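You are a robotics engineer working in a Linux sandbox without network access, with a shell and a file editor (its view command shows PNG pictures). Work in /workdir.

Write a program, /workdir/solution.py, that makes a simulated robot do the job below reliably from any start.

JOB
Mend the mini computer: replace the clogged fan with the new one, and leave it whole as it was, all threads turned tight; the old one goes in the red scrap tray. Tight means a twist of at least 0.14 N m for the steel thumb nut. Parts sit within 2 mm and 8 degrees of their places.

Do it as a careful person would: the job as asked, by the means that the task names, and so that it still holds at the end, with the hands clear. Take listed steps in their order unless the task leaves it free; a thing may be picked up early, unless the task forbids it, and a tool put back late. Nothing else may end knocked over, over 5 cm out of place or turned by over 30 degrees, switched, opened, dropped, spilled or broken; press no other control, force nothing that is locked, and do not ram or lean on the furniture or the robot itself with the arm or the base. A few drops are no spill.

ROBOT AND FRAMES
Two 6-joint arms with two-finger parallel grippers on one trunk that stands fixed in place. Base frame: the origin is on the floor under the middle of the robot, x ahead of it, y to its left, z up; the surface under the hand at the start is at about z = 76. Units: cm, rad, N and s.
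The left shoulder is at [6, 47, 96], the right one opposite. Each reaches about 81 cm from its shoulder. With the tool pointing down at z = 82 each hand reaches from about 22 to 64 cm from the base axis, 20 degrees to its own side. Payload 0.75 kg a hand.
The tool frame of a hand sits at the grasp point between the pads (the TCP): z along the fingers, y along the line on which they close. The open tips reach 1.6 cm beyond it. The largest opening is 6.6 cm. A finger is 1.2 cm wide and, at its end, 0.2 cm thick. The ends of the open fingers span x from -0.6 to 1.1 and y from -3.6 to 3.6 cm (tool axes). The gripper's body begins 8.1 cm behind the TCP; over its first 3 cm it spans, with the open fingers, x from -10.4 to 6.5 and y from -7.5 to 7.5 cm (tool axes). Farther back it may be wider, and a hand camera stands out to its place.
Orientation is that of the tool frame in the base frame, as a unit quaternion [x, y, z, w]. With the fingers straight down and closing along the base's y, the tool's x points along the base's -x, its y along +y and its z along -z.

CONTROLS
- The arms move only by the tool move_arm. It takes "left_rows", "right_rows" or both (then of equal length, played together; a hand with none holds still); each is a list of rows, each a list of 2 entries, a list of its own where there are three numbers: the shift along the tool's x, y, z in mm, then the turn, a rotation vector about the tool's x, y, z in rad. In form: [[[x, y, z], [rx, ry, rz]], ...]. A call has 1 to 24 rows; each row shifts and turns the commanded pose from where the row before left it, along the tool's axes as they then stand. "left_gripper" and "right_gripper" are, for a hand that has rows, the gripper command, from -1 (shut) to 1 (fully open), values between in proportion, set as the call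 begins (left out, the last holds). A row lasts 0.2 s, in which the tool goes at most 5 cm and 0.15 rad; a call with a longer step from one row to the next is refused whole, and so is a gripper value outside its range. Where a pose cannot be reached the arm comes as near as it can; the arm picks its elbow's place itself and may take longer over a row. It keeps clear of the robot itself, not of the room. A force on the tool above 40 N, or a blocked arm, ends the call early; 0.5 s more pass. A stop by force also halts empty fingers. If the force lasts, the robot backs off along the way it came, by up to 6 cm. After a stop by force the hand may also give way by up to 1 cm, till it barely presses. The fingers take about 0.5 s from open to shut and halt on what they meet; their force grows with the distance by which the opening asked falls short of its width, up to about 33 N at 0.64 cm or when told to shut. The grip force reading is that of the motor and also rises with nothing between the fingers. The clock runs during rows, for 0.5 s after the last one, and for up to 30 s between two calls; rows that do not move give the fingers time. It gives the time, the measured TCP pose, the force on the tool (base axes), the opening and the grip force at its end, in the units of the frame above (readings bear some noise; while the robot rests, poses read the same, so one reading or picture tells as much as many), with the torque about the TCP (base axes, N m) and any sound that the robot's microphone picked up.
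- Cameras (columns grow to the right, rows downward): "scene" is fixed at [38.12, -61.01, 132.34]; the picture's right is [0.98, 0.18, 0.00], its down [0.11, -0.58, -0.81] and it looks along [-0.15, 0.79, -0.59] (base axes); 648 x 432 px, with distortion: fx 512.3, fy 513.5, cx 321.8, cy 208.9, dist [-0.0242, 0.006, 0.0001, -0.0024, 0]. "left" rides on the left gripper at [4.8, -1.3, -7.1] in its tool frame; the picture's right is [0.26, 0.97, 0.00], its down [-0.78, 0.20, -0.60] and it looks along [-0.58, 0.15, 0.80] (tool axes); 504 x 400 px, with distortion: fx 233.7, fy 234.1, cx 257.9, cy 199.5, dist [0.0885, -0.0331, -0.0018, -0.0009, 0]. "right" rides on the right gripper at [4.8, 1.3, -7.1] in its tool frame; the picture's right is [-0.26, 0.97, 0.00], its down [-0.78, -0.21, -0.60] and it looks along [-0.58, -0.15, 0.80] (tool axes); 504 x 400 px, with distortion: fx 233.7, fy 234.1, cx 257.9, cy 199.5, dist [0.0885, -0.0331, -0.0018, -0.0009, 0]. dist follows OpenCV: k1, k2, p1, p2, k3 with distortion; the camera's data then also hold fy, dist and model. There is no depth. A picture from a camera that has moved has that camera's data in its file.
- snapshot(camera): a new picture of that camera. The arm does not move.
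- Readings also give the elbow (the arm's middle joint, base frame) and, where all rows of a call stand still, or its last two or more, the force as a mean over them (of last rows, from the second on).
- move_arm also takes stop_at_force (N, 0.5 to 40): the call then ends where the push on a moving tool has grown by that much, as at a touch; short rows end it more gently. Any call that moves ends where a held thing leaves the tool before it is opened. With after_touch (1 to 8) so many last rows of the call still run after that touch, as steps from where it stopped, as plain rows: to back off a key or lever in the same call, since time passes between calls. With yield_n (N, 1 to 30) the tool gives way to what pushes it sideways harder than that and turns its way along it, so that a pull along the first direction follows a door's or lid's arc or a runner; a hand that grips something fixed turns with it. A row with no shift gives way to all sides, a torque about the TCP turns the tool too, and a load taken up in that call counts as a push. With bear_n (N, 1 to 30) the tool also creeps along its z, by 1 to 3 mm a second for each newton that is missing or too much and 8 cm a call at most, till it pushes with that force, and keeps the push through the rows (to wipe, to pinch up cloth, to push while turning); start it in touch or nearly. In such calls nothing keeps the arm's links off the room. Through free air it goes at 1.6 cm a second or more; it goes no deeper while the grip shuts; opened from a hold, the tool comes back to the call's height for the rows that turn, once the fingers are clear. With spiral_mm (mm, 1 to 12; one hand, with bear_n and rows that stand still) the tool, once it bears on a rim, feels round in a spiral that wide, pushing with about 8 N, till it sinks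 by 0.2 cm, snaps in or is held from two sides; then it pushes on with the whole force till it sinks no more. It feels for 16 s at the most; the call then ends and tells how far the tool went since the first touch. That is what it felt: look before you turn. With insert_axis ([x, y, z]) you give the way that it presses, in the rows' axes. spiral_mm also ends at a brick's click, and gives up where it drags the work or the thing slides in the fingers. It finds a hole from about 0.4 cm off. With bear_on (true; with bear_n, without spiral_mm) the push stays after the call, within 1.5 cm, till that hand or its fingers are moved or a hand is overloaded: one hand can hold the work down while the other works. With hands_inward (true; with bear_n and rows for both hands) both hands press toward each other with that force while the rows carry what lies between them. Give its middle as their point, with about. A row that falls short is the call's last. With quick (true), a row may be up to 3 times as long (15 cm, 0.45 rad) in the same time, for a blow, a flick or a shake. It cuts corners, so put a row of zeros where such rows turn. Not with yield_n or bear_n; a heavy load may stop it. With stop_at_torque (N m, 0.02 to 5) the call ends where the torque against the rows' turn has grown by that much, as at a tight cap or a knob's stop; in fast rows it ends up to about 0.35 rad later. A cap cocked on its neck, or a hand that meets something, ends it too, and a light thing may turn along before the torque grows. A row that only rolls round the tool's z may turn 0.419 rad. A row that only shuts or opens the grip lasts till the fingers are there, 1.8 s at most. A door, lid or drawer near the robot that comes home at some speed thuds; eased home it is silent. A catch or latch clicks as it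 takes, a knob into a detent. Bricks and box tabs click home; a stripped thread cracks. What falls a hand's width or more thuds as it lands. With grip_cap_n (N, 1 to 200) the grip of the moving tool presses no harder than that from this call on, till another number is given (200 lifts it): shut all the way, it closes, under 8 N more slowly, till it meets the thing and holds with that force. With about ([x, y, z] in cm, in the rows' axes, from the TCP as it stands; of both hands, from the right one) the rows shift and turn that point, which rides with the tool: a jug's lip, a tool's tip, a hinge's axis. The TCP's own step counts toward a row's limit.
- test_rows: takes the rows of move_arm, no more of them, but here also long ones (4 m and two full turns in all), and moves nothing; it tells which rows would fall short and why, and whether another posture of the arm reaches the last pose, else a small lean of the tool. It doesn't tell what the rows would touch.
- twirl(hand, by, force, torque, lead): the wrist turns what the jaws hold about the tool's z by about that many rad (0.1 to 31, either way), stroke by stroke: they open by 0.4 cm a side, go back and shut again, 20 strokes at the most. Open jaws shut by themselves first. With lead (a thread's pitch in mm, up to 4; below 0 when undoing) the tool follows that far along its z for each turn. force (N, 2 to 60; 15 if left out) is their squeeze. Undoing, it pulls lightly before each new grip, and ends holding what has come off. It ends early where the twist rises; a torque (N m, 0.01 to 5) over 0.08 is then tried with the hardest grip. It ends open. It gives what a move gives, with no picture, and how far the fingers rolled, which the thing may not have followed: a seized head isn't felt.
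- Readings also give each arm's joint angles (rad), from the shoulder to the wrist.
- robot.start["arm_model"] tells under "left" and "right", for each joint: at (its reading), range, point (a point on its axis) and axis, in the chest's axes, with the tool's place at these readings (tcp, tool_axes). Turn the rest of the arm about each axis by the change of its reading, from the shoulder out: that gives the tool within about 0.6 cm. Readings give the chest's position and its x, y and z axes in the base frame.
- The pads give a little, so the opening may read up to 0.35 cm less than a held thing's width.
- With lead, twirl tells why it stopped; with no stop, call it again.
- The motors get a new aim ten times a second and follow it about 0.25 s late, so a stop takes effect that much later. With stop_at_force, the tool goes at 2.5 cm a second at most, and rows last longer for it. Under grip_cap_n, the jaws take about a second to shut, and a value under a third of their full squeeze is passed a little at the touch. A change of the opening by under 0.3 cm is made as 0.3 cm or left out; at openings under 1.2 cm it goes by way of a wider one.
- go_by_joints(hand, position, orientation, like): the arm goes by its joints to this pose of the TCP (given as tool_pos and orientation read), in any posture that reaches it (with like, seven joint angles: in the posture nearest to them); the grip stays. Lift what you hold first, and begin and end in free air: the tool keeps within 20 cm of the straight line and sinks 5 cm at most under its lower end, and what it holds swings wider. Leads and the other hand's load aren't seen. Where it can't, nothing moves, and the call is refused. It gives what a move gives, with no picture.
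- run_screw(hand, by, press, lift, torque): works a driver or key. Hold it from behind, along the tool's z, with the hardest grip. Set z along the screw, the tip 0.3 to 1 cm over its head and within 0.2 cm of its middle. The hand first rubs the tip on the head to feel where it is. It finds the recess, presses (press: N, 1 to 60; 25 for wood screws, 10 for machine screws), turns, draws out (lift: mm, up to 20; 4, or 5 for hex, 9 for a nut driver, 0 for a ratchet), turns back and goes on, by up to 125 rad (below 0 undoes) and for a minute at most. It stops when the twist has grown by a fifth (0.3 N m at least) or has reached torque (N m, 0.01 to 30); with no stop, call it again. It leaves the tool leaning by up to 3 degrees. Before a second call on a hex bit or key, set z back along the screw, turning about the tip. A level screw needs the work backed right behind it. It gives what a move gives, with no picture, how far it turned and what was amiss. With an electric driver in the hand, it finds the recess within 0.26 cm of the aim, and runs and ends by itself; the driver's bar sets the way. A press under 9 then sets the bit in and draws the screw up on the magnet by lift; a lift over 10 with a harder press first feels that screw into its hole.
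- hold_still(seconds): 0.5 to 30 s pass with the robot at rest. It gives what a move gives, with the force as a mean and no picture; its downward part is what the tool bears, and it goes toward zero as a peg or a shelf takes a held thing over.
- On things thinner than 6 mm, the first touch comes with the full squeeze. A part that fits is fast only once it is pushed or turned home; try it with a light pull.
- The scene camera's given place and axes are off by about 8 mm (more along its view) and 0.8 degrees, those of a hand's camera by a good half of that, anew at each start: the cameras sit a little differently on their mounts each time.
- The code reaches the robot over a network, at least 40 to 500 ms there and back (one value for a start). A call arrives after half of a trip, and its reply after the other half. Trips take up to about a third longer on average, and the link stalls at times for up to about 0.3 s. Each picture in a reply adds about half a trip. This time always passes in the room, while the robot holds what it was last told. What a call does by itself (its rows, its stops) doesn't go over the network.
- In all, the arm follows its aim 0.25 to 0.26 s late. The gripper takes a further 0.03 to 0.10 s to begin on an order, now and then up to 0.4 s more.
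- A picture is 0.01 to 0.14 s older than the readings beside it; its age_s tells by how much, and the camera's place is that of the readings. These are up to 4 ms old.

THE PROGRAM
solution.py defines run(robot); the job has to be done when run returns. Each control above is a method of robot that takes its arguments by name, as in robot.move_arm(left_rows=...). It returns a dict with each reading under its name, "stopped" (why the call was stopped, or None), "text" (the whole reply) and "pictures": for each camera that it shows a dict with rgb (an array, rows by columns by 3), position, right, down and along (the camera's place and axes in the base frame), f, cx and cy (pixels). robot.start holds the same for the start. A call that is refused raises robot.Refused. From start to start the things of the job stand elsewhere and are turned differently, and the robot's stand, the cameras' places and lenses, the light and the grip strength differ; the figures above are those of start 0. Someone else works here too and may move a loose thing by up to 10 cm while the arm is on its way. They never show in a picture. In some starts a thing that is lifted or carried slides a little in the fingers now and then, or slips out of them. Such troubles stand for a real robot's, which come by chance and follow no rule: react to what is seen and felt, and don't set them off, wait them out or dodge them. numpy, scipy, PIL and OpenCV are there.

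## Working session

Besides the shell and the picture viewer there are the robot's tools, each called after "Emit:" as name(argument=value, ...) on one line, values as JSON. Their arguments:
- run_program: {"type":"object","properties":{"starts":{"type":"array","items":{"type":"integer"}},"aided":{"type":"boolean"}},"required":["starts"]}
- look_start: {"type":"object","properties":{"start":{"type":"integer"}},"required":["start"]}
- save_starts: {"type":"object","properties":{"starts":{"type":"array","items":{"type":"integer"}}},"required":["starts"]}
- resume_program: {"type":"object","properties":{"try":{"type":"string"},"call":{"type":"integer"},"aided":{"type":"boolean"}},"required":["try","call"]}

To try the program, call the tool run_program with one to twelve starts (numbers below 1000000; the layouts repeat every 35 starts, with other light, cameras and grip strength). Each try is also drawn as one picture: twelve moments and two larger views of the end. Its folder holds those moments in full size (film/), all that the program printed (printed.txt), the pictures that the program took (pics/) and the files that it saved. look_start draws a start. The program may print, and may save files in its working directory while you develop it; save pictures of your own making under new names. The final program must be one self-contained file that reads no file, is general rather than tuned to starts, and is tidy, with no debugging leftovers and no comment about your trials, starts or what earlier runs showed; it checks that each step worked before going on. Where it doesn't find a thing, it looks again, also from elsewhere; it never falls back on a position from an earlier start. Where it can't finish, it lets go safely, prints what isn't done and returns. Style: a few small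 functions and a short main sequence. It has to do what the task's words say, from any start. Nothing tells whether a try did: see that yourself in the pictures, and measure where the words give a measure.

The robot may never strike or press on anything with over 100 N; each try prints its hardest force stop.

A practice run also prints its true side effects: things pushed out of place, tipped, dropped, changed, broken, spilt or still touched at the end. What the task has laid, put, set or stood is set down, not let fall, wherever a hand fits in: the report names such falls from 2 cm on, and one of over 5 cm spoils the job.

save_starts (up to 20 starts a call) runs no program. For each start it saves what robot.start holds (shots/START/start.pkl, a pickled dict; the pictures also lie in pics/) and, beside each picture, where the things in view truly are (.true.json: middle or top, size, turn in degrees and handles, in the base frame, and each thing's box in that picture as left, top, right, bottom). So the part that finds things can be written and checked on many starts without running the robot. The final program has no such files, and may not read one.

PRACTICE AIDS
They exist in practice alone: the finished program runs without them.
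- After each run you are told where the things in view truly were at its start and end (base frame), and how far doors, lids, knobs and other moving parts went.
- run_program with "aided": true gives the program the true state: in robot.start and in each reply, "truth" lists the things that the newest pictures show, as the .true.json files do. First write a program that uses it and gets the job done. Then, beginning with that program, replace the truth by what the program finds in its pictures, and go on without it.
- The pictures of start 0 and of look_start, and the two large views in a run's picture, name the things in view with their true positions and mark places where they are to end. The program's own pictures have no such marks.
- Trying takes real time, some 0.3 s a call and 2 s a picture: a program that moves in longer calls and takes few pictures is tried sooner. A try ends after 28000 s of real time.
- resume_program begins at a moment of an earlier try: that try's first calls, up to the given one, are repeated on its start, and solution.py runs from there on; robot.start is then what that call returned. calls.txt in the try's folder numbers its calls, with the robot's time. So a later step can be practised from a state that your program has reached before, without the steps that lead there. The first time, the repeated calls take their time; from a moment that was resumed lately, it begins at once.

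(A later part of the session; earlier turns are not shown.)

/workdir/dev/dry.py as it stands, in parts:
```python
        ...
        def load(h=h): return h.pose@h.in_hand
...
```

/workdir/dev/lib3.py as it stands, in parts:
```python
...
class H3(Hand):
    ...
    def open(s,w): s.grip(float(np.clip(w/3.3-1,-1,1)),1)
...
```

```bash
cd /workdir/dev; cat src/g_bench.py; cat src/f_table.py
```

```text
# ---------------------------------------------------------------- finding and moving things

class Bench:
    """The hands, the things and the ways to find, take and put them. A part that is on the case or in a hand has no place."""

    def __init__(self, robot):
        self.robot, self.top = robot, Top()
        self.hands = [Hand(robot, side) for side in ("left", "right")]
        self.hands[0].partner, self.hands[1].partner = self.hands[::-1]
        tilts = (0, .25, -.25, .5, -.5)
        self.case = Thing("case", SHUT_CASE, (12.2, 5.8, 4.6), PI, 1.2, tilts)
        self.lid = Thing("lid", LID, (12.2, 5.8, .8), PI, seat=[0, 0, RIM], skin=LID_SKIN)
        self.nuts = [Thing("nut", NUT, (2.1, 2.1, 1.3), 0, along=.15, seat=[end * STUD, 0, LID_TOP]) for end in (1, -1)]
        self.old_fan = Thing("old fan", OLD_FAN, (4, 4, 1), PI / 2, tilts=tilts, seat=[0, 0, SEAT], skin=BLADES, clean=False)
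        self.new_fan = Thing("new fan", NEW_FAN, (4, 4, 1), PI / 2, tilts=tilts, skin=BLADES, clean=True)
        self.tray = Thing("tray", TRAY, (8.5, 10, 2.2), PI)
        self.worker = self.home = self.stand = None

    def others(self, *but):
        things = [self.case, self.lid, *self.nuts, self.old_fan, self.new_fan, self.tray]
        return [thing for thing in things if thing.place is not None and thing not in but]

    def nearest_hand(self, thing):
        return min(self.hands, key=lambda hand: norm(thing.place[:2] - hand.shoulder))

    def travel(self, hand, goal):
        """Go to a pose: straight if it is all but above or below, else up, across and down."""
        start = hand.pose
        if norm((goal - start)[:2, 3]) > .8 or gap(start, goal)[1] > .2:
            lowest = [[0, 0, 1.6]] if hand.load is None else apply(hand.in_hand, hand.load.corners())
            way = np.linspace(start[:3, 3], goal[:3, 3], 20) * [1, 1, 0] + [0, 0, TABLE]
            near_case = self.case.place is not None and self.case.distance(way).min() < 8
            floor = TABLE + (1 if hand.load is self.case else 6 if near_case else 3.5)
            for pose in (start, goal):
                rise = floor - apply(pose, lowest)[:, 2].min()
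                if rise > .2:
                    hand.settle(hand.above(pose, rise), .4)
        hand.go(goal, 2.5 if gap(hand.pose, goal)[0] > 5 else .7)

    def rest(self, hand):
        goal = on_table((25, 33 * hand.sign, 0), 18) @ grasp(0, 0)
        if gap(hand.pose, goal)[0] > 4:
            self.travel(hand, goal)

    def use(self, hand):
        self.rest(hand.partner)
        return hand

    def overlook(self, hand, place, height):
        """Take the hand to three views of a place, one after another."""
        way = place[:2] - hand.shoulder
        middle = hand.shoulder + way * min(1, 51 / norm(way))
        for turn in (0, 2.1, -2.1):
            yaw = np.arctan2(way[1], way[0]) + turn
            self.travel(hand, on_table((*middle, yaw), height) @ grasp(0, 0) @ frame([3, 0, 0]))
            yield

    def survey(self, hand, thing):
        """Map the top round a thing anew."""
        for _ in self.overlook(hand, thing.place, 11):
            if self.search(hand, thing):
                self.top.survey(hand.view(), 30, self.others())

    def scene(self):
        for hand in self.hands:
            self.rest(hand)
        return Picture(self.robot.snapshot(camera="scene")["pictures"]["scene"])

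    def views(self):
        """Wide pictures of the top, first from the scene camera and then from each hand."""
        yield self.scene()
        for hand, x in itertools.product(self.hands, (31, 42)):
            self.travel(self.use(hand), on_table((x, 9 * hand.sign, 0), 18) @ grasp(0, 0))
            yield hand.view()

    def spot(self, thing):
        """Search the whole top for a thing, in one view after another till the match is clear. Tells whether there was any."""
        spread, best = np.array([1, 1, 1.5, .03, .03, .1]), .8
        middle = np.array([43, 0, 0 if thing.place is None else thing.place[2]])
        for picture in self.views():
            for other in self.others(thing):
                picture.hide(other.pose, other.corners() * [.9, .9, 1])
            for place in picture.scan(thing.edges, 0, middle, (24, 40, thing.period / 2)):
                pose = inv(picture.camera) @ on_table(place)
                score = (picture.fit(thing.edges, lambda x: pose @ frame(*np.split(spread * x, 2)), np.zeros(6), 3)[0]
                         + picture.contrast(thing.edges, place[None], 0, .2)[0] - picture.off_colour(thing, pose))
                if score > best:
                    best = score
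                    thing.lay(place)
            if best > 1.2:
                break
        return best > .8

    def decoys(self, thing):
        """Boxes (pose, corners) of what might be taken for a thing. One that has fallen may lie in the case or the tray."""
        others = self.others(thing, *(self.case, self.tray) * thing.fallen)
        boxes = [(other.pose, other.corners() * (1 if other in self.nuts else [.7, .7, 1])) for other in others]
        if thing in self.nuts:
            boxes += [(self.case.pose @ frame(nut.seat), nut.corners()) for nut in self.nuts if nut.place is None]
            boxes += [(self.case.pose, VENTS)] * (self.lid.place is None)
        return boxes

    def search(self, hand, thing):
        """Look for a thing all round its place; for one that has fallen, on and against the case too."""
        zones = [(thing.place, 14, thing.lie[0], 0)]
        if thing.fallen:
            zones = [(thing.place, 16, 0, 0)] + [(self.case.place, 7, height, 0) for height in (SEAT, RIM, LID_TOP) if thing is not self.case]
            zones += [(self.case.place, span, height, .5) for span, height in ((9, 1.3), (4, 3.6)) if thing is self.lid]
        return hand.look(thing, zones, self.decoys(thing))

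    def find(self, hand, thing):
        """See a thing from where the hand is, else from higher up and other sides, else in wide views."""
        if self.search(hand, thing):
            return
        if hand.load is None:
            if any(self.search(hand, thing) for _ in self.overlook(hand, thing.place, 14)):
                return
            if thing not in self.nuts:
                self.spot(thing)
        thing.fallen = True
        raise Trouble(f"the {thing.name} is not where it was")

    def align(self, hand, thing, pose, within=.12):
        """Bring the tool to a pose given in a thing's frame, looking at the thing after each move."""
        for _ in range(5):
            self.travel(hand, thing.pose @ pose)
            if not hand.look(thing):
                raise Trouble(f"the {thing.name} is out of sight")
            miss = (thing.pose @ pose - hand.pose)[:3, 3]
            if norm(miss * [1, 1, .5]) < within:
                return

    def approach(self, hand, thing, pose, above, higher=4):
        """Come over a thing, find it and stop a little above a pose given in its frame."""
        self.travel(hand, raised(thing.pose @ pose, above + higher))
        self.find(hand, thing)
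        self.align(hand, thing, raised(pose, above), .2)

    def clearance(self, hand, pose, opening, *but):
        """The least gap between the hand and the things, or what may lie low on the table."""
        middles, radii = hand.spheres(pose, opening)
        return min([(middles[4:, 2] - radii[4:]).min() - TABLE - 2.4] + [(thing.distance(middles) - radii).min() for thing in self.others(*but)])

    def effort(self, hand, pose, thing, *but):
        """How awkward it is to hold a thing at a pose: tilted, cramped, or with the hand's bulk toward the back of the desk."""
        clearance = self.clearance(hand, pose, thing.size[1] + 1, thing, *but)
        if clearance < .3 - thing.fallen or not hand.reaches(pose, raised(pose, 6)):
            return np.inf
        return 6 * norm(pose[:2, 2]) + 4 * max(0, 1.5 - clearance) - pose[0, 0]

    def room(self, thing, places):
        """How much more room than it needs a thing has at each place, with the fingers at its sides."""
        half = thing.size[:2] / 2
        spots = [complex(x, y) for x, y in itertools.product(*(np.linspace(-h, h, int(1.4 * h) + 2) for h in half))]
        spots = np.r_[spots, (half[1] + 1) * 1j ** np.arange(4)][:, None] * np.exp(1j * places[:, 2]) + places[:, :2] @ [1, 1j]
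        return self.top.room(np.dstack([spots.real, spots.imag]), self.others(thing), thing).min(0) - .8

    def free_places(self, thing, cost):
        """The places where a thing has room, and their costs, which favour the roomy ones."""
        places = np.array(list(itertools.product(range(24, 58), range(-36, 37), np.arange(12) * PI / 6)), float)
        room = self.room(thing, places)
        return places[room > 0], (cost(places) - 3 * np.minimum(room, 2.5))[room > 0]

    def best_place(self, hand, thing, hold, places, costs, height=0.0, receiver=None):
        """The least cost, and its place, among the places that a hand reaches with a given hold on a thing,
        and from where the receiver, if there is one, can take it."""
        wrist = apply(hold, [0, 0, -20])
        radii = np.abs((places[:, :2] - hand.shoulder) @ [1, 1j] + complex(*wrist[:2]) * np.exp(1j * places[:, 2]))
        order, best = [i for i in np.argsort(costs) if 24 < radii[i] < 57.5], (np.inf, None)
        for i in [order[rank] for rank in np.unique(np.geomspace(1, 9999, 150).astype(int) - 1) if rank < len(order)]:
            if costs[i] - 1 < best[0]:
                pose = on_table(places[i], height)
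                cost = costs[i] + self.effort(hand, pose @ hold, thing, *[self.tray] * (height > 0))
                if receiver and cost < best[0]:
                    cost += min(self.effort(receiver, pose @ other, thing) for other in thing.grasps) + 1
                best = min(best, (cost, places[i]), key=lambda option: option[0])
        return best

    def choose(self, thing, cost, holds=None):
        """The hand and the grasp for taking a thing; cost(hand, grasp) tells what comes of each."""
        under = [other for other in self.others(thing) if other.distance(thing.pose[:3, 3]) < .1]
        in_way = np.vstack([apply(self.case.pose, POSTS)] + [apply(other.pose, other.edges[:, :3]) for other in under])
        options = [(np.inf, None, None)]
        for hand, hold in itertools.product(self.hands, holds or thing.grasps):
            effort = self.effort(hand, thing.pose @ hold, thing, *under)
            if effort < np.inf:
                fingers = [[.4, side * (thing.size[1] / 2 + .8 + .4 * up), 1.2 - up] for side in (-1, 1) for up in (0, 1, 2)]
                cramped = max(0, 1.5 - norm(apply(thing.pose @ hold, fingers)[:, None] - in_way, axis=2).min()) if under else 0
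                options.append((effort + 10 * cramped + cost(hand, hold), hand, hold))
        return min(options, key=lambda option: option[0])[1:]

    def close_on(self, hand, thing, pose):
        """Shut the fingers on a thing that is at a pose."""
        hand.grip(0)
        if abs(hand.opening - thing.size[1] + .12) > .35:
            thing.lay(place_of(pose), pose[2, 3] - TABLE, fallen=True)
            raise Trouble(f"the fingers missed the {thing.name}")
        hand.in_hand = inv(hand.pose) @ pose
        hand.in_hand[1, 3] = 0
        if thing.place is not None and not thing.fallen:
            self.top.clear(thing)
        hand.load = thing
        thing.lay(None)

    def take(self, hand, thing, hold):
        self.use(hand).grip(thing.size[1] + 1.5)
        self.approach(hand, thing, hold, thing.size[2] + .6 - apply(hold, [0, 0, 1.6])[2])
        self.align(hand, thing, hold, .17)
        self.close_on(hand, thing, thing.pose)

    def release(self, hand, rise):
        thing, hand.load = hand.load, None
        hand.relax()
        hand.grip(thing.size[1] + .8)
        hand.lift(rise)

    def set_down(self, hand, place, height=0.0):
        thing = hand.load
        if not thing.tip:
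            hand.check_load()
        self.travel(hand, on_table(place, height + .6) @ inv(hand.in_hand))
        hand.go(on_table(place, height - .25) @ inv(hand.in_hand), .3, touching=True)
        thing.lay(place_of(hand.pose @ hand.in_hand), height)
        self.release(hand, thing.size[2] + 2.5)
        if not (thing.tip or hand.look(thing)):
            thing.fallen = True
            raise Trouble(f"the {thing.name} is not where it was put")

    def park(self, hand, cost, receiver=None):
        """Set the held thing down at the free place that costs least, after a look that it is still free."""
        thing = hand.load
        for _ in range(4):
            _, place = self.best_place(hand, thing, inv(hand.in_hand), *self.free_places(thing, cost), receiver=receiver)
            if place is None:
                self.top.forget_specks()
                continue
            self.travel(hand, on_table(place, 3.6) @ inv(hand.in_hand))
            self.top.survey(hand.view(), 24, self.others())
            if self.room(thing, place[None])[0] > -.4:
                self.top.bare &= norm(self.top.cells[..., :2] - place[:2], axis=2) > .5
                return self.set_down(hand, place)
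        raise Trouble(f"there is no room for the {thing.name}")

    def put_aside(self, hand):
        """Park the held thing near the case, in easy reach and away from the front edge. The lid's way is kept apart from the nuts."""
        thing, origin = hand.load, (self.home if hand.load is self.case else self.case.place)[:2]
        nuts = [nut.place[:2] for nut in self.nuts if nut.place is not None]

        def closeness(points, ends):
            return np.maximum(10 - norm(np.linspace(origin, ends, 6).reshape(6, -1, 2) - points, axis=2).min(0), 0)

        def cost(places, parked=thing):
            spots = places[:, :2]
            far, near_edge = np.maximum([norm(spots - hand.shoulder, axis=1) - 52, 36 - spots[:, 0]], 0)
            plain = norm(spots - origin, axis=1) + 1.5 * far + .6 * near_edge
            if parked is self.lid:
                return plain + 3 * sum(closeness(nut, spots) for nut in nuts)
            if parked not in self.nuts:
                return plain
            if self.lid.place is not None:
                return plain + 3 * closeness(spots, self.lid.place[:2])
            wanted, costs = self.free_places(self.lid, lambda places: cost(places, self.lid))
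            return plain + 3 * sum(closeness(spots, wanted[best, :2]) for best in np.argsort(costs)[:1])

        self.park(hand, cost)

    def pass_on(self, thing, receiver):
        """Move a thing to where the receiver takes it more easily; with the receiver itself, if it can."""
        origin = self.case.place if thing.place is None else thing.place

        def cost(places):
            return 2 * np.maximum(norm(places[:, :2] - receiver.shoulder, axis=1) - 54, 0) + .3 * norm(places[:, :2] - origin[:2], axis=1)

        hand = next((hand for hand in self.hands if hand.load is thing), None)
        if hand is None:
            places, costs = self.free_places(thing, cost)
            hand, hold = self.choose(thing, lambda hand, hold: self.best_place(hand, thing, hold, places, costs)[0] + 30 * (hand is not receiver))
            if hand is None:
                thing.fallen = True
                raise Trouble(f"the {thing.name} lies where no hand gets at it")
            self.take(hand, thing, hold)
        self.park(hand, cost, receiver)
class Top:
    """A map of where the table top is bare."""

    CELL, CORNER = .25, np.array([18, -48])

    def __init__(self):
        self.cells = np.dstack([*(np.indices((220, 384)) * self.CELL + self.CORNER[:, None, None]), np.full((220, 384), TABLE)])
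        self.bare = np.zeros((220, 384), bool)

    def survey(self, picture, reach, things):
        """Enter what a picture shows within reach of its camera, leaving out what these things hide."""
        for thing in things:
            picture.hide(thing.pose, thing.corners() * (1 + .6 / thing.size))
        points = apply(inv(picture.camera), self.cells)
        pixels = picture.project(points)
        plain = picture.read(cv2.erode(picture.plain(), np.ones((3, 3))), pixels) > 0
        seen = (picture.read(picture.hidden, pixels) == 0) & (points[..., 2] > 1) & (norm(points, axis=2) < reach)
        seen = cv2.erode(seen.astype(np.uint8), np.ones((3, 3))) > 0
        self.bare[seen] = plain[seen]

    def greyness(self, picture, things):
        """By how much each cell of the bare top is greyer than all round it, as a stray nut makes it."""
        for thing in things:
            picture.hide(thing.pose, thing.corners())
        points = apply(inv(picture.camera), self.cells + [0, 0, 1.4])
        pixels = picture.project(points)
        red, _, blue = picture.image.transpose(2, 0, 1)
        grey = cv2.GaussianBlur(picture.read((blue - red) / (picture.image.mean(2) + .1) * (1 - picture.hidden), pixels), (0, 0), 1)
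        around = cv2.dilate(grey, cv2.circle(np.zeros((15, 15), np.uint8), (7, 7), 7, 1))
        bare = cv2.morphologyEx(self.bare.astype(np.uint8), cv2.MORPH_CLOSE, np.ones((13, 13)))
        return (grey - around) * bare * (picture.read(picture.hidden, pixels) == 0) * (points[..., 2] > 1) * (norm(points, axis=2) < 34)

    def bare_share(self, place, radius):
        return self.bare[norm(self.cells[..., :2] - place[:2], axis=2) < radius].sum() * (self.CELL / radius) ** 2 / PI

    def forget_specks(self):
        self.bare = cv2.morphologyEx(np.uint8(self.bare), cv2.MORPH_CLOSE, np.ones((4, 4))) > 0

    def distance(self, thing):
        return thing.distance(self.cells + [0, 0, thing.lie[0]])

    def clear(self, thing, margin=1.2):
        self.bare |= self.distance(thing) < margin

    def room(self, points, things, lifted):
        """How far points are from anything or the top's edge, counting these things in and the lifted one out."""
        bare = self.bare | (lifted.place is not None and self.distance(lifted) < 1.2)
        beside = np.zeros_like(bare)
        for thing in things:
            bare &= self.distance(thing) > .1
            beside |= self.distance(thing) < 4
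        parts = cv2.connectedComponents(np.pad(bare[1:-1, 1:-1], 1).astype(np.uint8), connectivity=4)[1]
        top = parts == np.bincount(parts[beside & (parts > 0)], minlength=2)[1:].argmax() + 1
        room = cv2.distanceTransform(top.astype(np.uint8), cv2.DIST_L2, 5) * self.CELL
        return Picture.read(room, (points[..., 1::-1] - self.CORNER[::-1]) / self.CELL)
```

```bash
cd /workdir/runs/068_start115/pics; python - <<'E'
import cv2,numpy as np,json,glob
def sheet(names,out,cols=4,sc=.75):
    ims=[]
    for n in names:
        f=glob.glob(f'{n}_*.png')[0]; im=cv2.resize(cv2.imread(f),(int(504*sc),int(400*sc)),interpolation=cv2.INTER_AREA)
        j=json.load(open(f[:-4]+'.json')); print(n,j['position'],j['along'])
        cv2.putText(im,str(n),(4,20),0,.6,(0,255,255),2); ims.append(im)
    while len(ims)%cols: ims.append(ims[0]*0)
    cv2.imwrite(out,np.vstack([np.hstack(ims[i:i+cols]) for i in range(0,len(ims),cols)]))
sheet([682,696,703,708,709,715,724,734,743,752,754,764,766,776,778,780],'/workdir/dev/o.png')
E
```

```text
682 [38.73, 29.97, 86.3] [-0.5248, -0.3461, -0.7776]
696 [35.45, 11.22, 90.59] [-0.6135, 0.0763, -0.786]
703 [35.39, 11.4, 89.37] [-0.6134, 0.0731, -0.7864]
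708 [35.31, 11.56, 88.58] [-0.6139, 0.0647, -0.7868]
709 [35.31, 11.56, 88.58] [-0.6139, 0.0648, -0.7868]
715 [35.53, 11.87, 88.78] [-0.6209, 0.0437, -0.7828]
724 [35.4, 11.75, 88.83] [-0.6163, 0.0404, -0.7864]
734 [35.24, 11.35, 88.74] [-0.6105, 0.0971, -0.7861]
743 [35.19, 13.14, 88.64] [-0.6119, -0.1113, -0.7831]
752 [35.18, 12.57, 88.78] [-0.6148, -0.0656, -0.786]
754 [35.13, 12.13, 88.61] [-0.6181, 0.016, -0.786]
764 [35.25, 12.2, 88.53] [-0.6205, 0.0182, -0.784]
766 [34.78, 11.61, 88.37] [-0.6079, 0.1026, -0.7873]
776 [28.73, 11.77, 94.09] [0.2949, -0.5174, -0.8033]
778 [26.04, 13.21, 99.01] [0.4307, -0.3935, -0.8122]
780 [29.27, 0.8, 99.0] [0.0645, 0.5749, -0.8157]
```

View /workdir/dev/o.png

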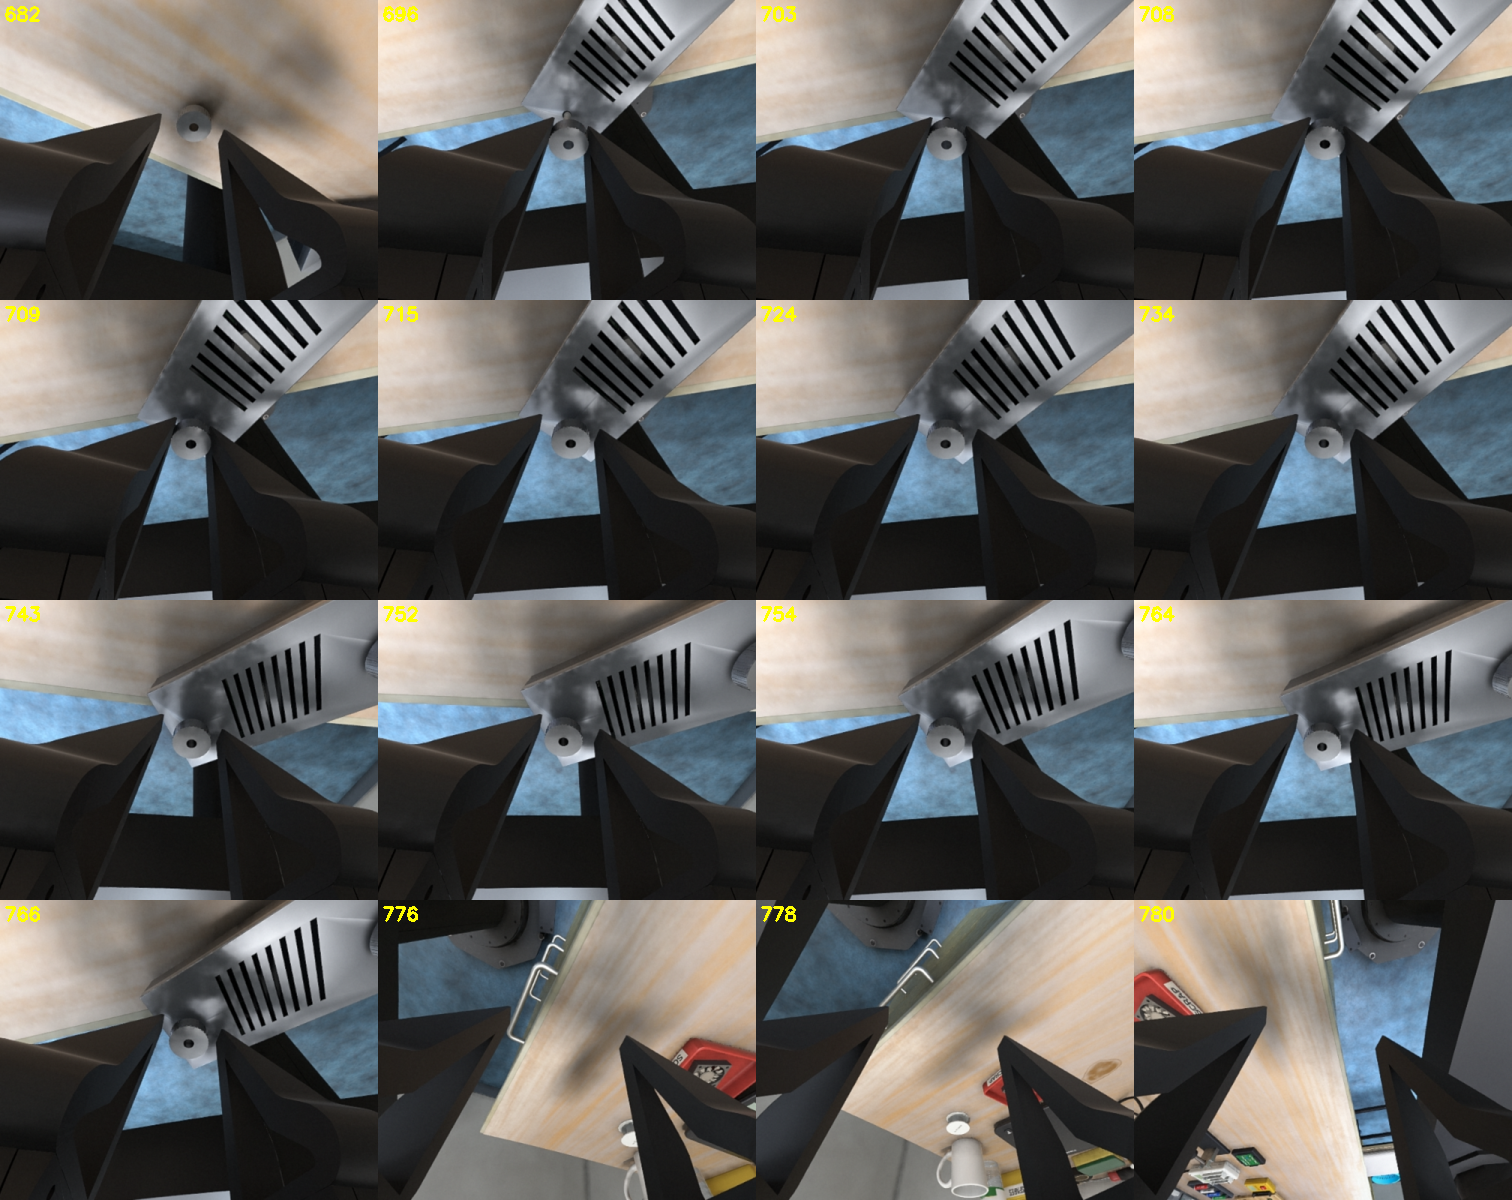

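```bash
cd /workdir/dev; cat src/d_arm.py src/e_hand.py
```

```text
# ---------------------------------------------------------------- arms

JOINTS = [0, 1, 3, 4, 5, 6]
ENCODER_STEP = 2 * PI / 4096
STIFFNESS = np.array([100, 230, 250, 60, 60, 14.])
BIAS_DOUBT = np.array([.02, .03, .03, .06, .06, .06])
STAND_EDGE = (17.5, 80.5)
STROKE = 5.6
STILL = [[0, 0, 0], [0, 0, 0]]


class Arm:
    """Motion of a soft arm. True angles are readings plus a bias; each joint rests within a band of slack round its aim."""

    def __init__(self, robot, side):
        model, chest = robot.start["arm_model"][side], np.array(robot.start["chest position"])
        self.robot, self.side, self.sign = robot, side, 1 if side == "left" else -1
        self.zero, self.limits, self.axes, self.pivots = (np.array(model[key])[JOINTS] for key in ("at", "range", "axis", "point"))
        self.axes, self.pivots = self.axes / norm(self.axes, axis=1)[:, None], self.pivots + chest
        self.tool, self.shoulder = from_axes(model["tcp"] + chest, *model["tool_axes"]), self.pivots[0, :2]
        self.spin = -np.sign(self.axes[5] @ self.tool[:3, 2])
        self.bias, self.heard = np.zeros(6), ""
        self.slack = np.array([[0, 3], [-5, 16], [2, 7], [0, 3], [-3, 4], [0, 4]]) / 1000
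        self.slack_doubt = np.array([np.diag(pair) ** 2 for pair in [(3, 1), (10, 4), (5, 2), (3, 1), (4, 1.5), (2, 1)]]) / 1e6
        self.note(robot.start)
        self.aim, self.wanted = self.angles.copy(), self.angles.copy()

    def note(self, reply):
        self.heard += str(reply.get("heard", ""))
        if self.side + "_joint angles" in reply:
            self.angles = np.round(np.array(reply[self.side + "_joint angles"])[JOINTS] / ENCODER_STEP) * ENCODER_STEP
            self.opening, self.push = reply[self.side + "_grip_width"], reply[self.side + "_ft_force"][2]
        return reply

    def chain(self, angles):
        """The tool's pose and the Jacobian."""
        pose, axes, pivots = np.eye(4), [], []
        for axis, pivot, angle in zip(self.axes, self.pivots, angles - self.zero):
            axes.append(pose[:3, :3] @ axis)
            pivots.append(apply(pose, pivot))
            turn = frame(pivot, axis * angle)
            turn[:3, 3] -= turn[:3, :3] @ pivot
            pose = pose @ turn
        pose = pose @ self.tool
        return pose, np.vstack([np.cross(axes, pose[:3, 3] - pivots).T, np.transpose(axes)])

    def forward(self, angles):
        return self.chain(angles)[0]

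    @property
    def pose(self):
        return self.forward(self.angles + self.bias)

    def solve(self, goal, seed=None, bend=.25, roll=3.0):
        """Angles that give a pose, with the elbow and the wrist well bent; None if there are none."""
        if norm(apply(goal, [0, 0, -20]) - self.pivots[1]) > 60.6 * np.cos(bend / 2):
            return None
        angles = self.zero.copy() if seed is None else seed.copy()
        for _ in range(50):
            pose, jacobian = self.chain(angles)
            change = np.linalg.solve(jacobian, np.r_[goal[:3, 3] - pose[:3, 3], turn_of(goal @ inv(pose))])
            angles += change * min(1, .4 / (np.abs(change).max() + 1e-12))
            if np.abs(change).max() < 1e-5:
                angles[5] = wrap(angles[5] - self.bias[5]) + self.bias[5]
                read = angles - self.bias
                inside = np.all(((read > self.limits[:, 0] + .04) & (read < self.limits[:, 1] - .04))[:5])
                return angles if inside and min(read[2], read[4]) > .8 * bend and abs(read[5]) < roll else None
        return None

    def reaches(self, *poses):
        """Whether the arm has these poses with room to spare and the hand clear of the robot's stand."""
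        return all(np.all(norm(np.maximum(middles[:, ::2] - STAND_EDGE, 0), axis=1) > radii + 2.3)
                   and self.solve(pose, bend=.5, roll=2.75) is not None for pose in poses for middles, radii in [self.spheres(pose, 0)])

    def above(self, pose, rise):
        """A raised pose, drawn in toward the shoulder if the arm is too short for it."""
        wrist = apply(raised(pose, rise), [0, 0, -20]) - self.pivots[1]
        return frame([*wrist[:2] * min(0, 59.8 / norm(wrist) - 1), rise]) @ pose

    def route(self, goal, step=2.5):
        """Joint readings along the straight way to a pose."""
        start = self.angles + self.bias
        end = self.solve(goal, roll=max(3, abs(self.angles[5]) + .03))
        if end is None:
            raise Trouble("a pose is out of reach")
        first, last = self.forward(start), self.forward(np.r_[end[:5], start[5]])
        count = int(max(*gap(first, last) / [step, .12], abs(end[5] - start[5]) / .13)) + 1
        angles, route = start, []
        for share in np.arange(1, count + 1) / count:
            angles = self.solve(between(first, last, share) @ frame(turn=[0, 0, self.spin * share * (start[5] - end[5])]), angles, .1)
            if angles is None:
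                raise Trouble("the way is out of reach")
            route.append(angles - self.bias)
        return route

    def rows(self, aims):
        poses, rows = [self.forward(aim) for aim in [self.aim, *aims]], []
        for start, end in zip(poses, poses[1:]):
            count = int(max(gap(start, end) / [4.5, .14])) + 1
            parts = [between(start, end, i / count) for i in range(count + 1)]
            rows += [[(10 * step[:3, 3]).tolist(), turn_of(step).tolist()] for step in (inv(a) @ b for a, b in zip(parts, parts[1:]))]
        return rows

    def send(self, rows, aim, **options):
        """Play rows that end at this aim. Tells whether a stop on torque came; any other stop is trouble."""
        self.aim = aim.copy()
        for first in range(0, len(rows), 24):
            reply = self.note(self.robot.move_arm(**{self.side + "_rows": rows[first:first + 24]}, **options))
            if reply["stopped"] or "out of reach" in reply["text"]:
                self.aim, self.wanted = self.angles.copy(), self.angles.copy()
                self.slack_doubt[:, 0, 0] += .004 ** 2
                if "stop_at_torque" in options and "torque" in str(reply["stopped"]):
                    return True
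                raise Trouble(reply["stopped"] or "the arm fell short")
        return False

    def go(self, goal, step=2.5, touching=False):
        """Move straight, leading each joint by its slack, and learn the slack from where the joints come to rest."""
        start, self.wanted = self.angles, self.angles.copy()
        lead, way, aims = self.aim - start, np.zeros(6), []
        for angles in self.route(goal, step):
            moving = np.abs(angles - self.wanted) > .0009
            way[moving], self.wanted[moving] = np.sign(angles - self.wanted)[moving], angles[moving]
            lead = np.where(way, self.slack[:, 0] + way * self.slack[:, 1], lead)
            aims.append(self.wanted + lead)
        aims += [aims[-1], aims[-1], self.wanted + self.slack[:, 0]]
        self.send(self.rows(aims), aims[-1])
        travel = np.abs(self.angles - start)[:5].max()
        self.slack_doubt += np.diag([.0003 + .01 * travel, .0001 + .003 * travel]) ** 2
        at_edge = (way * (self.angles - start) > .002) | (way * (self.wanted - self.angles) > .002)
        for joint in [] if touching else np.flatnonzero(at_edge):
            edge, doubt = np.array([1, way[joint]]), self.slack_doubt[joint]
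            gain = doubt @ edge / (edge @ doubt @ edge + .002 ** 2)
            self.slack[joint] += gain * (aims[-2][joint] - self.angles[joint] - edge @ self.slack[joint])
            self.slack[joint, 1] = max(self.slack[joint, 1], .002)
            self.slack_doubt[joint] -= np.outer(gain, edge @ doubt)

    def settle(self, goal, within=.15, step=2.5):
        for _ in range(3):
            self.go(goal, step)
            if gap(self.pose, goal)[0] < within:
                return

    def lift(self, rise):
        self.settle(self.above(self.pose, rise), .5, 1)

    def press(self, force):
        """Bear down with about this force (N) at the pose last asked for."""
        aim = self.wanted + self.slack[:, 0] - self.chain(self.wanted)[1][2] * force / 100 / STIFFNESS
        self.send(self.rows([aim, aim]), aim)

    def relax(self):
        self.wanted = self.angles.copy()
        self.press(0)

    def roll(self, by, step=.41, **options):
        """Turn the wrist alone; counterclockwise from above is positive."""
        count, change = int(abs(by) / step) + 1, np.r_[np.zeros(5), self.spin * by]
        self.wanted = self.wanted + change
        return self.send([[[0, 0, 0], [0, 0, -by / count]]] * count + [STILL], self.aim + change, **options)

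    def wind_up(self, by):
        """Roll as little as need be to leave the wrist room for a turn."""
        angle = self.spin * self.wanted[5]
        change = np.clip(angle, -STROKE / 2 - min(by, 0), STROKE / 2 - max(by, 0)) - angle
        if change:
            self.roll(change)

    def roll_for(self, goal):
        """The roll that gives the tool a pose's heading."""
        angles = self.solve(goal)
        return np.inf if angles is None else self.spin * (angles[5] - self.bias[5] - self.wanted[5])

    def grip(self, opening):
        self.send([STILL], self.aim, **{self.side + "_gripper": float(np.clip(opening / 3.3 - 1, -1, 1))})

    def spheres(self, pose, opening):
        """Middles and radii of balls that cover the hand; the first four are the fingers."""
        balls = [(.4, s * (opening / 2 + out), z, r) for s in (-1, 1) for out, z, r in ((.4, -.3, .9), (1.1, -3.5, 1.7))]
        balls += [(0, y, -10, 3) for y in (-5, 0, 5)] + [(0, 0, z, 3.5) for z in (-14, -19)]
        balls = np.array(balls + [(-8.2, 0, -10.2, 2.9), (5.3, -1.3 * self.sign, -8, 1.8)])
        return apply(pose, balls[:, :3]), balls[:, 3]


class Hand(Arm):
    """An arm with its camera, and what it holds."""

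    def __init__(self, robot, side):
        super().__init__(robot, side)
        s = self.sign
        self.mount = from_axes([4.8, -1.27 * s, -7.06], [.2562 * s, .9666, 0], [-.7758, .2055 * s, -.5966], [-.5767, .1532 * s, .8025])
        self.bias_doubt, self.looked_at = np.diag(BIAS_DOUBT ** 2), self.angles
        self.load, self.in_hand, self.partner, self.mount_score = None, None, None, 0

    def snapshot(self):
        """A picture that belongs to the last readings: it is taken again if the arm has crept since."""
        for _ in range(4):
            angles, shot = self.angles, self.note(self.robot.snapshot(camera=self.side))["pictures"][self.side]
            if norm(apply(self.forward(angles), [4.8, -1.27 * self.sign, -7.06]) - shot["position"]) > .25:
                self.note(self.robot.hold_still(seconds=.5))
            if np.all(self.angles == angles):
                break
        picture = Picture(shot)
        picture.camera = self.pose @ self.mount
        return picture

    def calibrate(self):
        """Find how the camera sits on the hand, from the outline of the fingers. The best match so far is kept."""
        mount, doubt, least = self.mount, np.diag([.25, .25, .45, .005, .005, .005]), 1
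        for opening, guesses, reach in ((6.6, (-3, -1, 1, 3), 12), (2.2, (0,), 5)):
            self.grip(opening)
            picture, edges = self.snapshot(), finger_edges(self.opening)
            score, x, left = max((picture.fit(edges, lambda x: inv(mount @ frame(*np.split(doubt @ x, 2))), [*guess, 0, 0, 0], reach)
                                  for guess in itertools.product(guesses, repeat=3)), key=lambda fit: fit[0])
            mount, doubt, least = mount @ frame(*np.split(doubt @ x, 2)), doubt @ np.linalg.cholesky(left), min(least, score)
        if least > max(self.mount_score, .6):
            self.mount, self.mount_score = mount, least

    def view(self, hide_load=True):
        picture = self.snapshot()
        picture.hidden[300:] = 1
        for sign in (-1, 1):
            pixels = picture.project(apply(inv(self.mount), finger_outline(self.opening, sign, 5.5, 0)))
            picture.cover(np.vstack([pixels, pixels[0] + [300 * sign, 0], pixels[0] + [300 * sign, 500], pixels[-1] + [0, 300]]))
        picture.hide(self.partner.pose, [[x * wide, y * wide, z] for z, wide in ((1.6, .8), (-5, 2.8)) for x in (-1, 1) for y in (-1, 1)])
        if self.load and hide_load:
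            picture.hide(self.pose @ self.in_hand, self.load.corners())
        return picture

    def look(self, thing, zones=(), hidden=()):
        """Find a thing at its place or in some zones (middle, span, height, lean), leaving out boxes (pose, corners) of others.
        That corrects its place and the joints' bias. Tells whether it was seen."""
        picture = self.view()
        for pose, corners in hidden:
            picture.hide(pose, corners)
        known = np.r_[thing.place, thing.lie]
        guesses = [known] + [np.r_[place, thing.lie] for place in
                             picture.scan(thing.edges, thing.lie[0], thing.place, (1.3, 1.3, min(.2, thing.period)), 3)]
        for middle, span, height, lean in zones:
            edges, spans = moved(thing.edges, frame(turn=[lean, 0, 0])), (span, span, PI if lean else thing.period / 2)
            guesses += [np.r_[place, height, lean, 0] for place in picture.scan(edges, height, np.r_[middle[:2], thing.place[2]], spans)]
        travel = (np.abs(self.angles - self.looked_at) * [1, 1, 1, 1, 1, .05]).max()
        loose = 1e-4 + thing.fallen * (1 if zones else .4)
        doubt = np.diag(np.r_[np.zeros(6), 1, 1, .1 if thing.period else 1e-4, loose * np.array([.5, .15, .15])] ** 2)
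        doubt[:6, :6] = self.bias_doubt + np.eye(6) * (.003 + .02 * travel) ** 2
        spread, fits = np.linalg.cholesky(doubt), []
        for guess, reach in itertools.product(guesses, (4, 9)):
            def state(x, guess=guess):
                return np.split(np.r_[self.bias, guess] + spread @ x, [6, 9])

            def pose_for(x):
                bias, place, lie = state(x)
                return inv(self.forward(self.angles + bias) @ self.mount) @ on_table(place, *lie)

            score, x, left = picture.fit(thing.edges, pose_for, np.zeros(12), reach)
            score -= picture.off_colour(thing, pose_for(x))
            fits.append((score - .004 * x @ x - .12 * (norm(guess - known) > 3 or thing.fallen), *state(x), left))
        score, bias, place, lie, left = max(fits, key=lambda fit: fit[0])
        if score > .42:
            self.bias, thing.place, thing.lie, self.looked_at = bias, place, lie, self.angles
            self.bias_doubt = (spread @ left @ spread.T)[:6, :6]
        return score > .42

    def check_load(self):
        """Measure how the held thing sits in the fingers, where it may have slid and swung. Gives its pose."""
        picture, known, spread, best = self.view(hide_load=False), self.in_hand, np.array([.25, .03, .25, .01, .08, .01]), .35
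        if abs(self.opening - self.load.size[1] + .12) > .45:
            raise Trouble(f"the {self.load.name} is not in the hand")

        def in_hand(x):
            return frame(known[:3, 3] * [1, 0, 1] + (spread * x)[:3], (spread * x)[3:]) @ frame(turn=turn_of(known))

        for lean, down, along in itertools.product((0, -1.5, 1.5), (0, 1, 2, -1, 3), (0, -1, 1, -2, 2)):
            guess = np.array([along, 0, down, 0, lean, 0])
            score, x, _ = picture.fit(self.load.edges, lambda x: inv(self.mount) @ in_hand(guess + x), np.zeros(6))
            score -= .003 * norm(guess + x) ** 2 + .06 * guess.any()
            if score > best:
                best, self.in_hand = score, in_hand(guess + x)
            if best > .72:
                break
        return self.pose @ self.in_hand

    def left_behind(self, case, point, rise):
        """Whether a point of the case has stayed down while the hand rose from it."""
        picture, spread, fits = self.view(), np.array([.3, .3, .3, .05, .05, .04]), []
        for hung in (frame(), frame([0, 0, rise]), frame([0, 0, .56 * rise], [0, -rise * point[0] / 52, 0])):
            def pose(x, hung=hung):
                return case.pose @ hung @ frame(*np.split(spread * x, 2))

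            score, x, _ = picture.fit(case.edges, lambda x: inv(picture.camera) @ pose(x), np.zeros(6), 6)
            fits.append((score - .004 * x @ x, apply(pose(x), point)[2] - TABLE - point[2]))
        score, risen = max(fits)
        return score > .4 and risen < rise / 2
```

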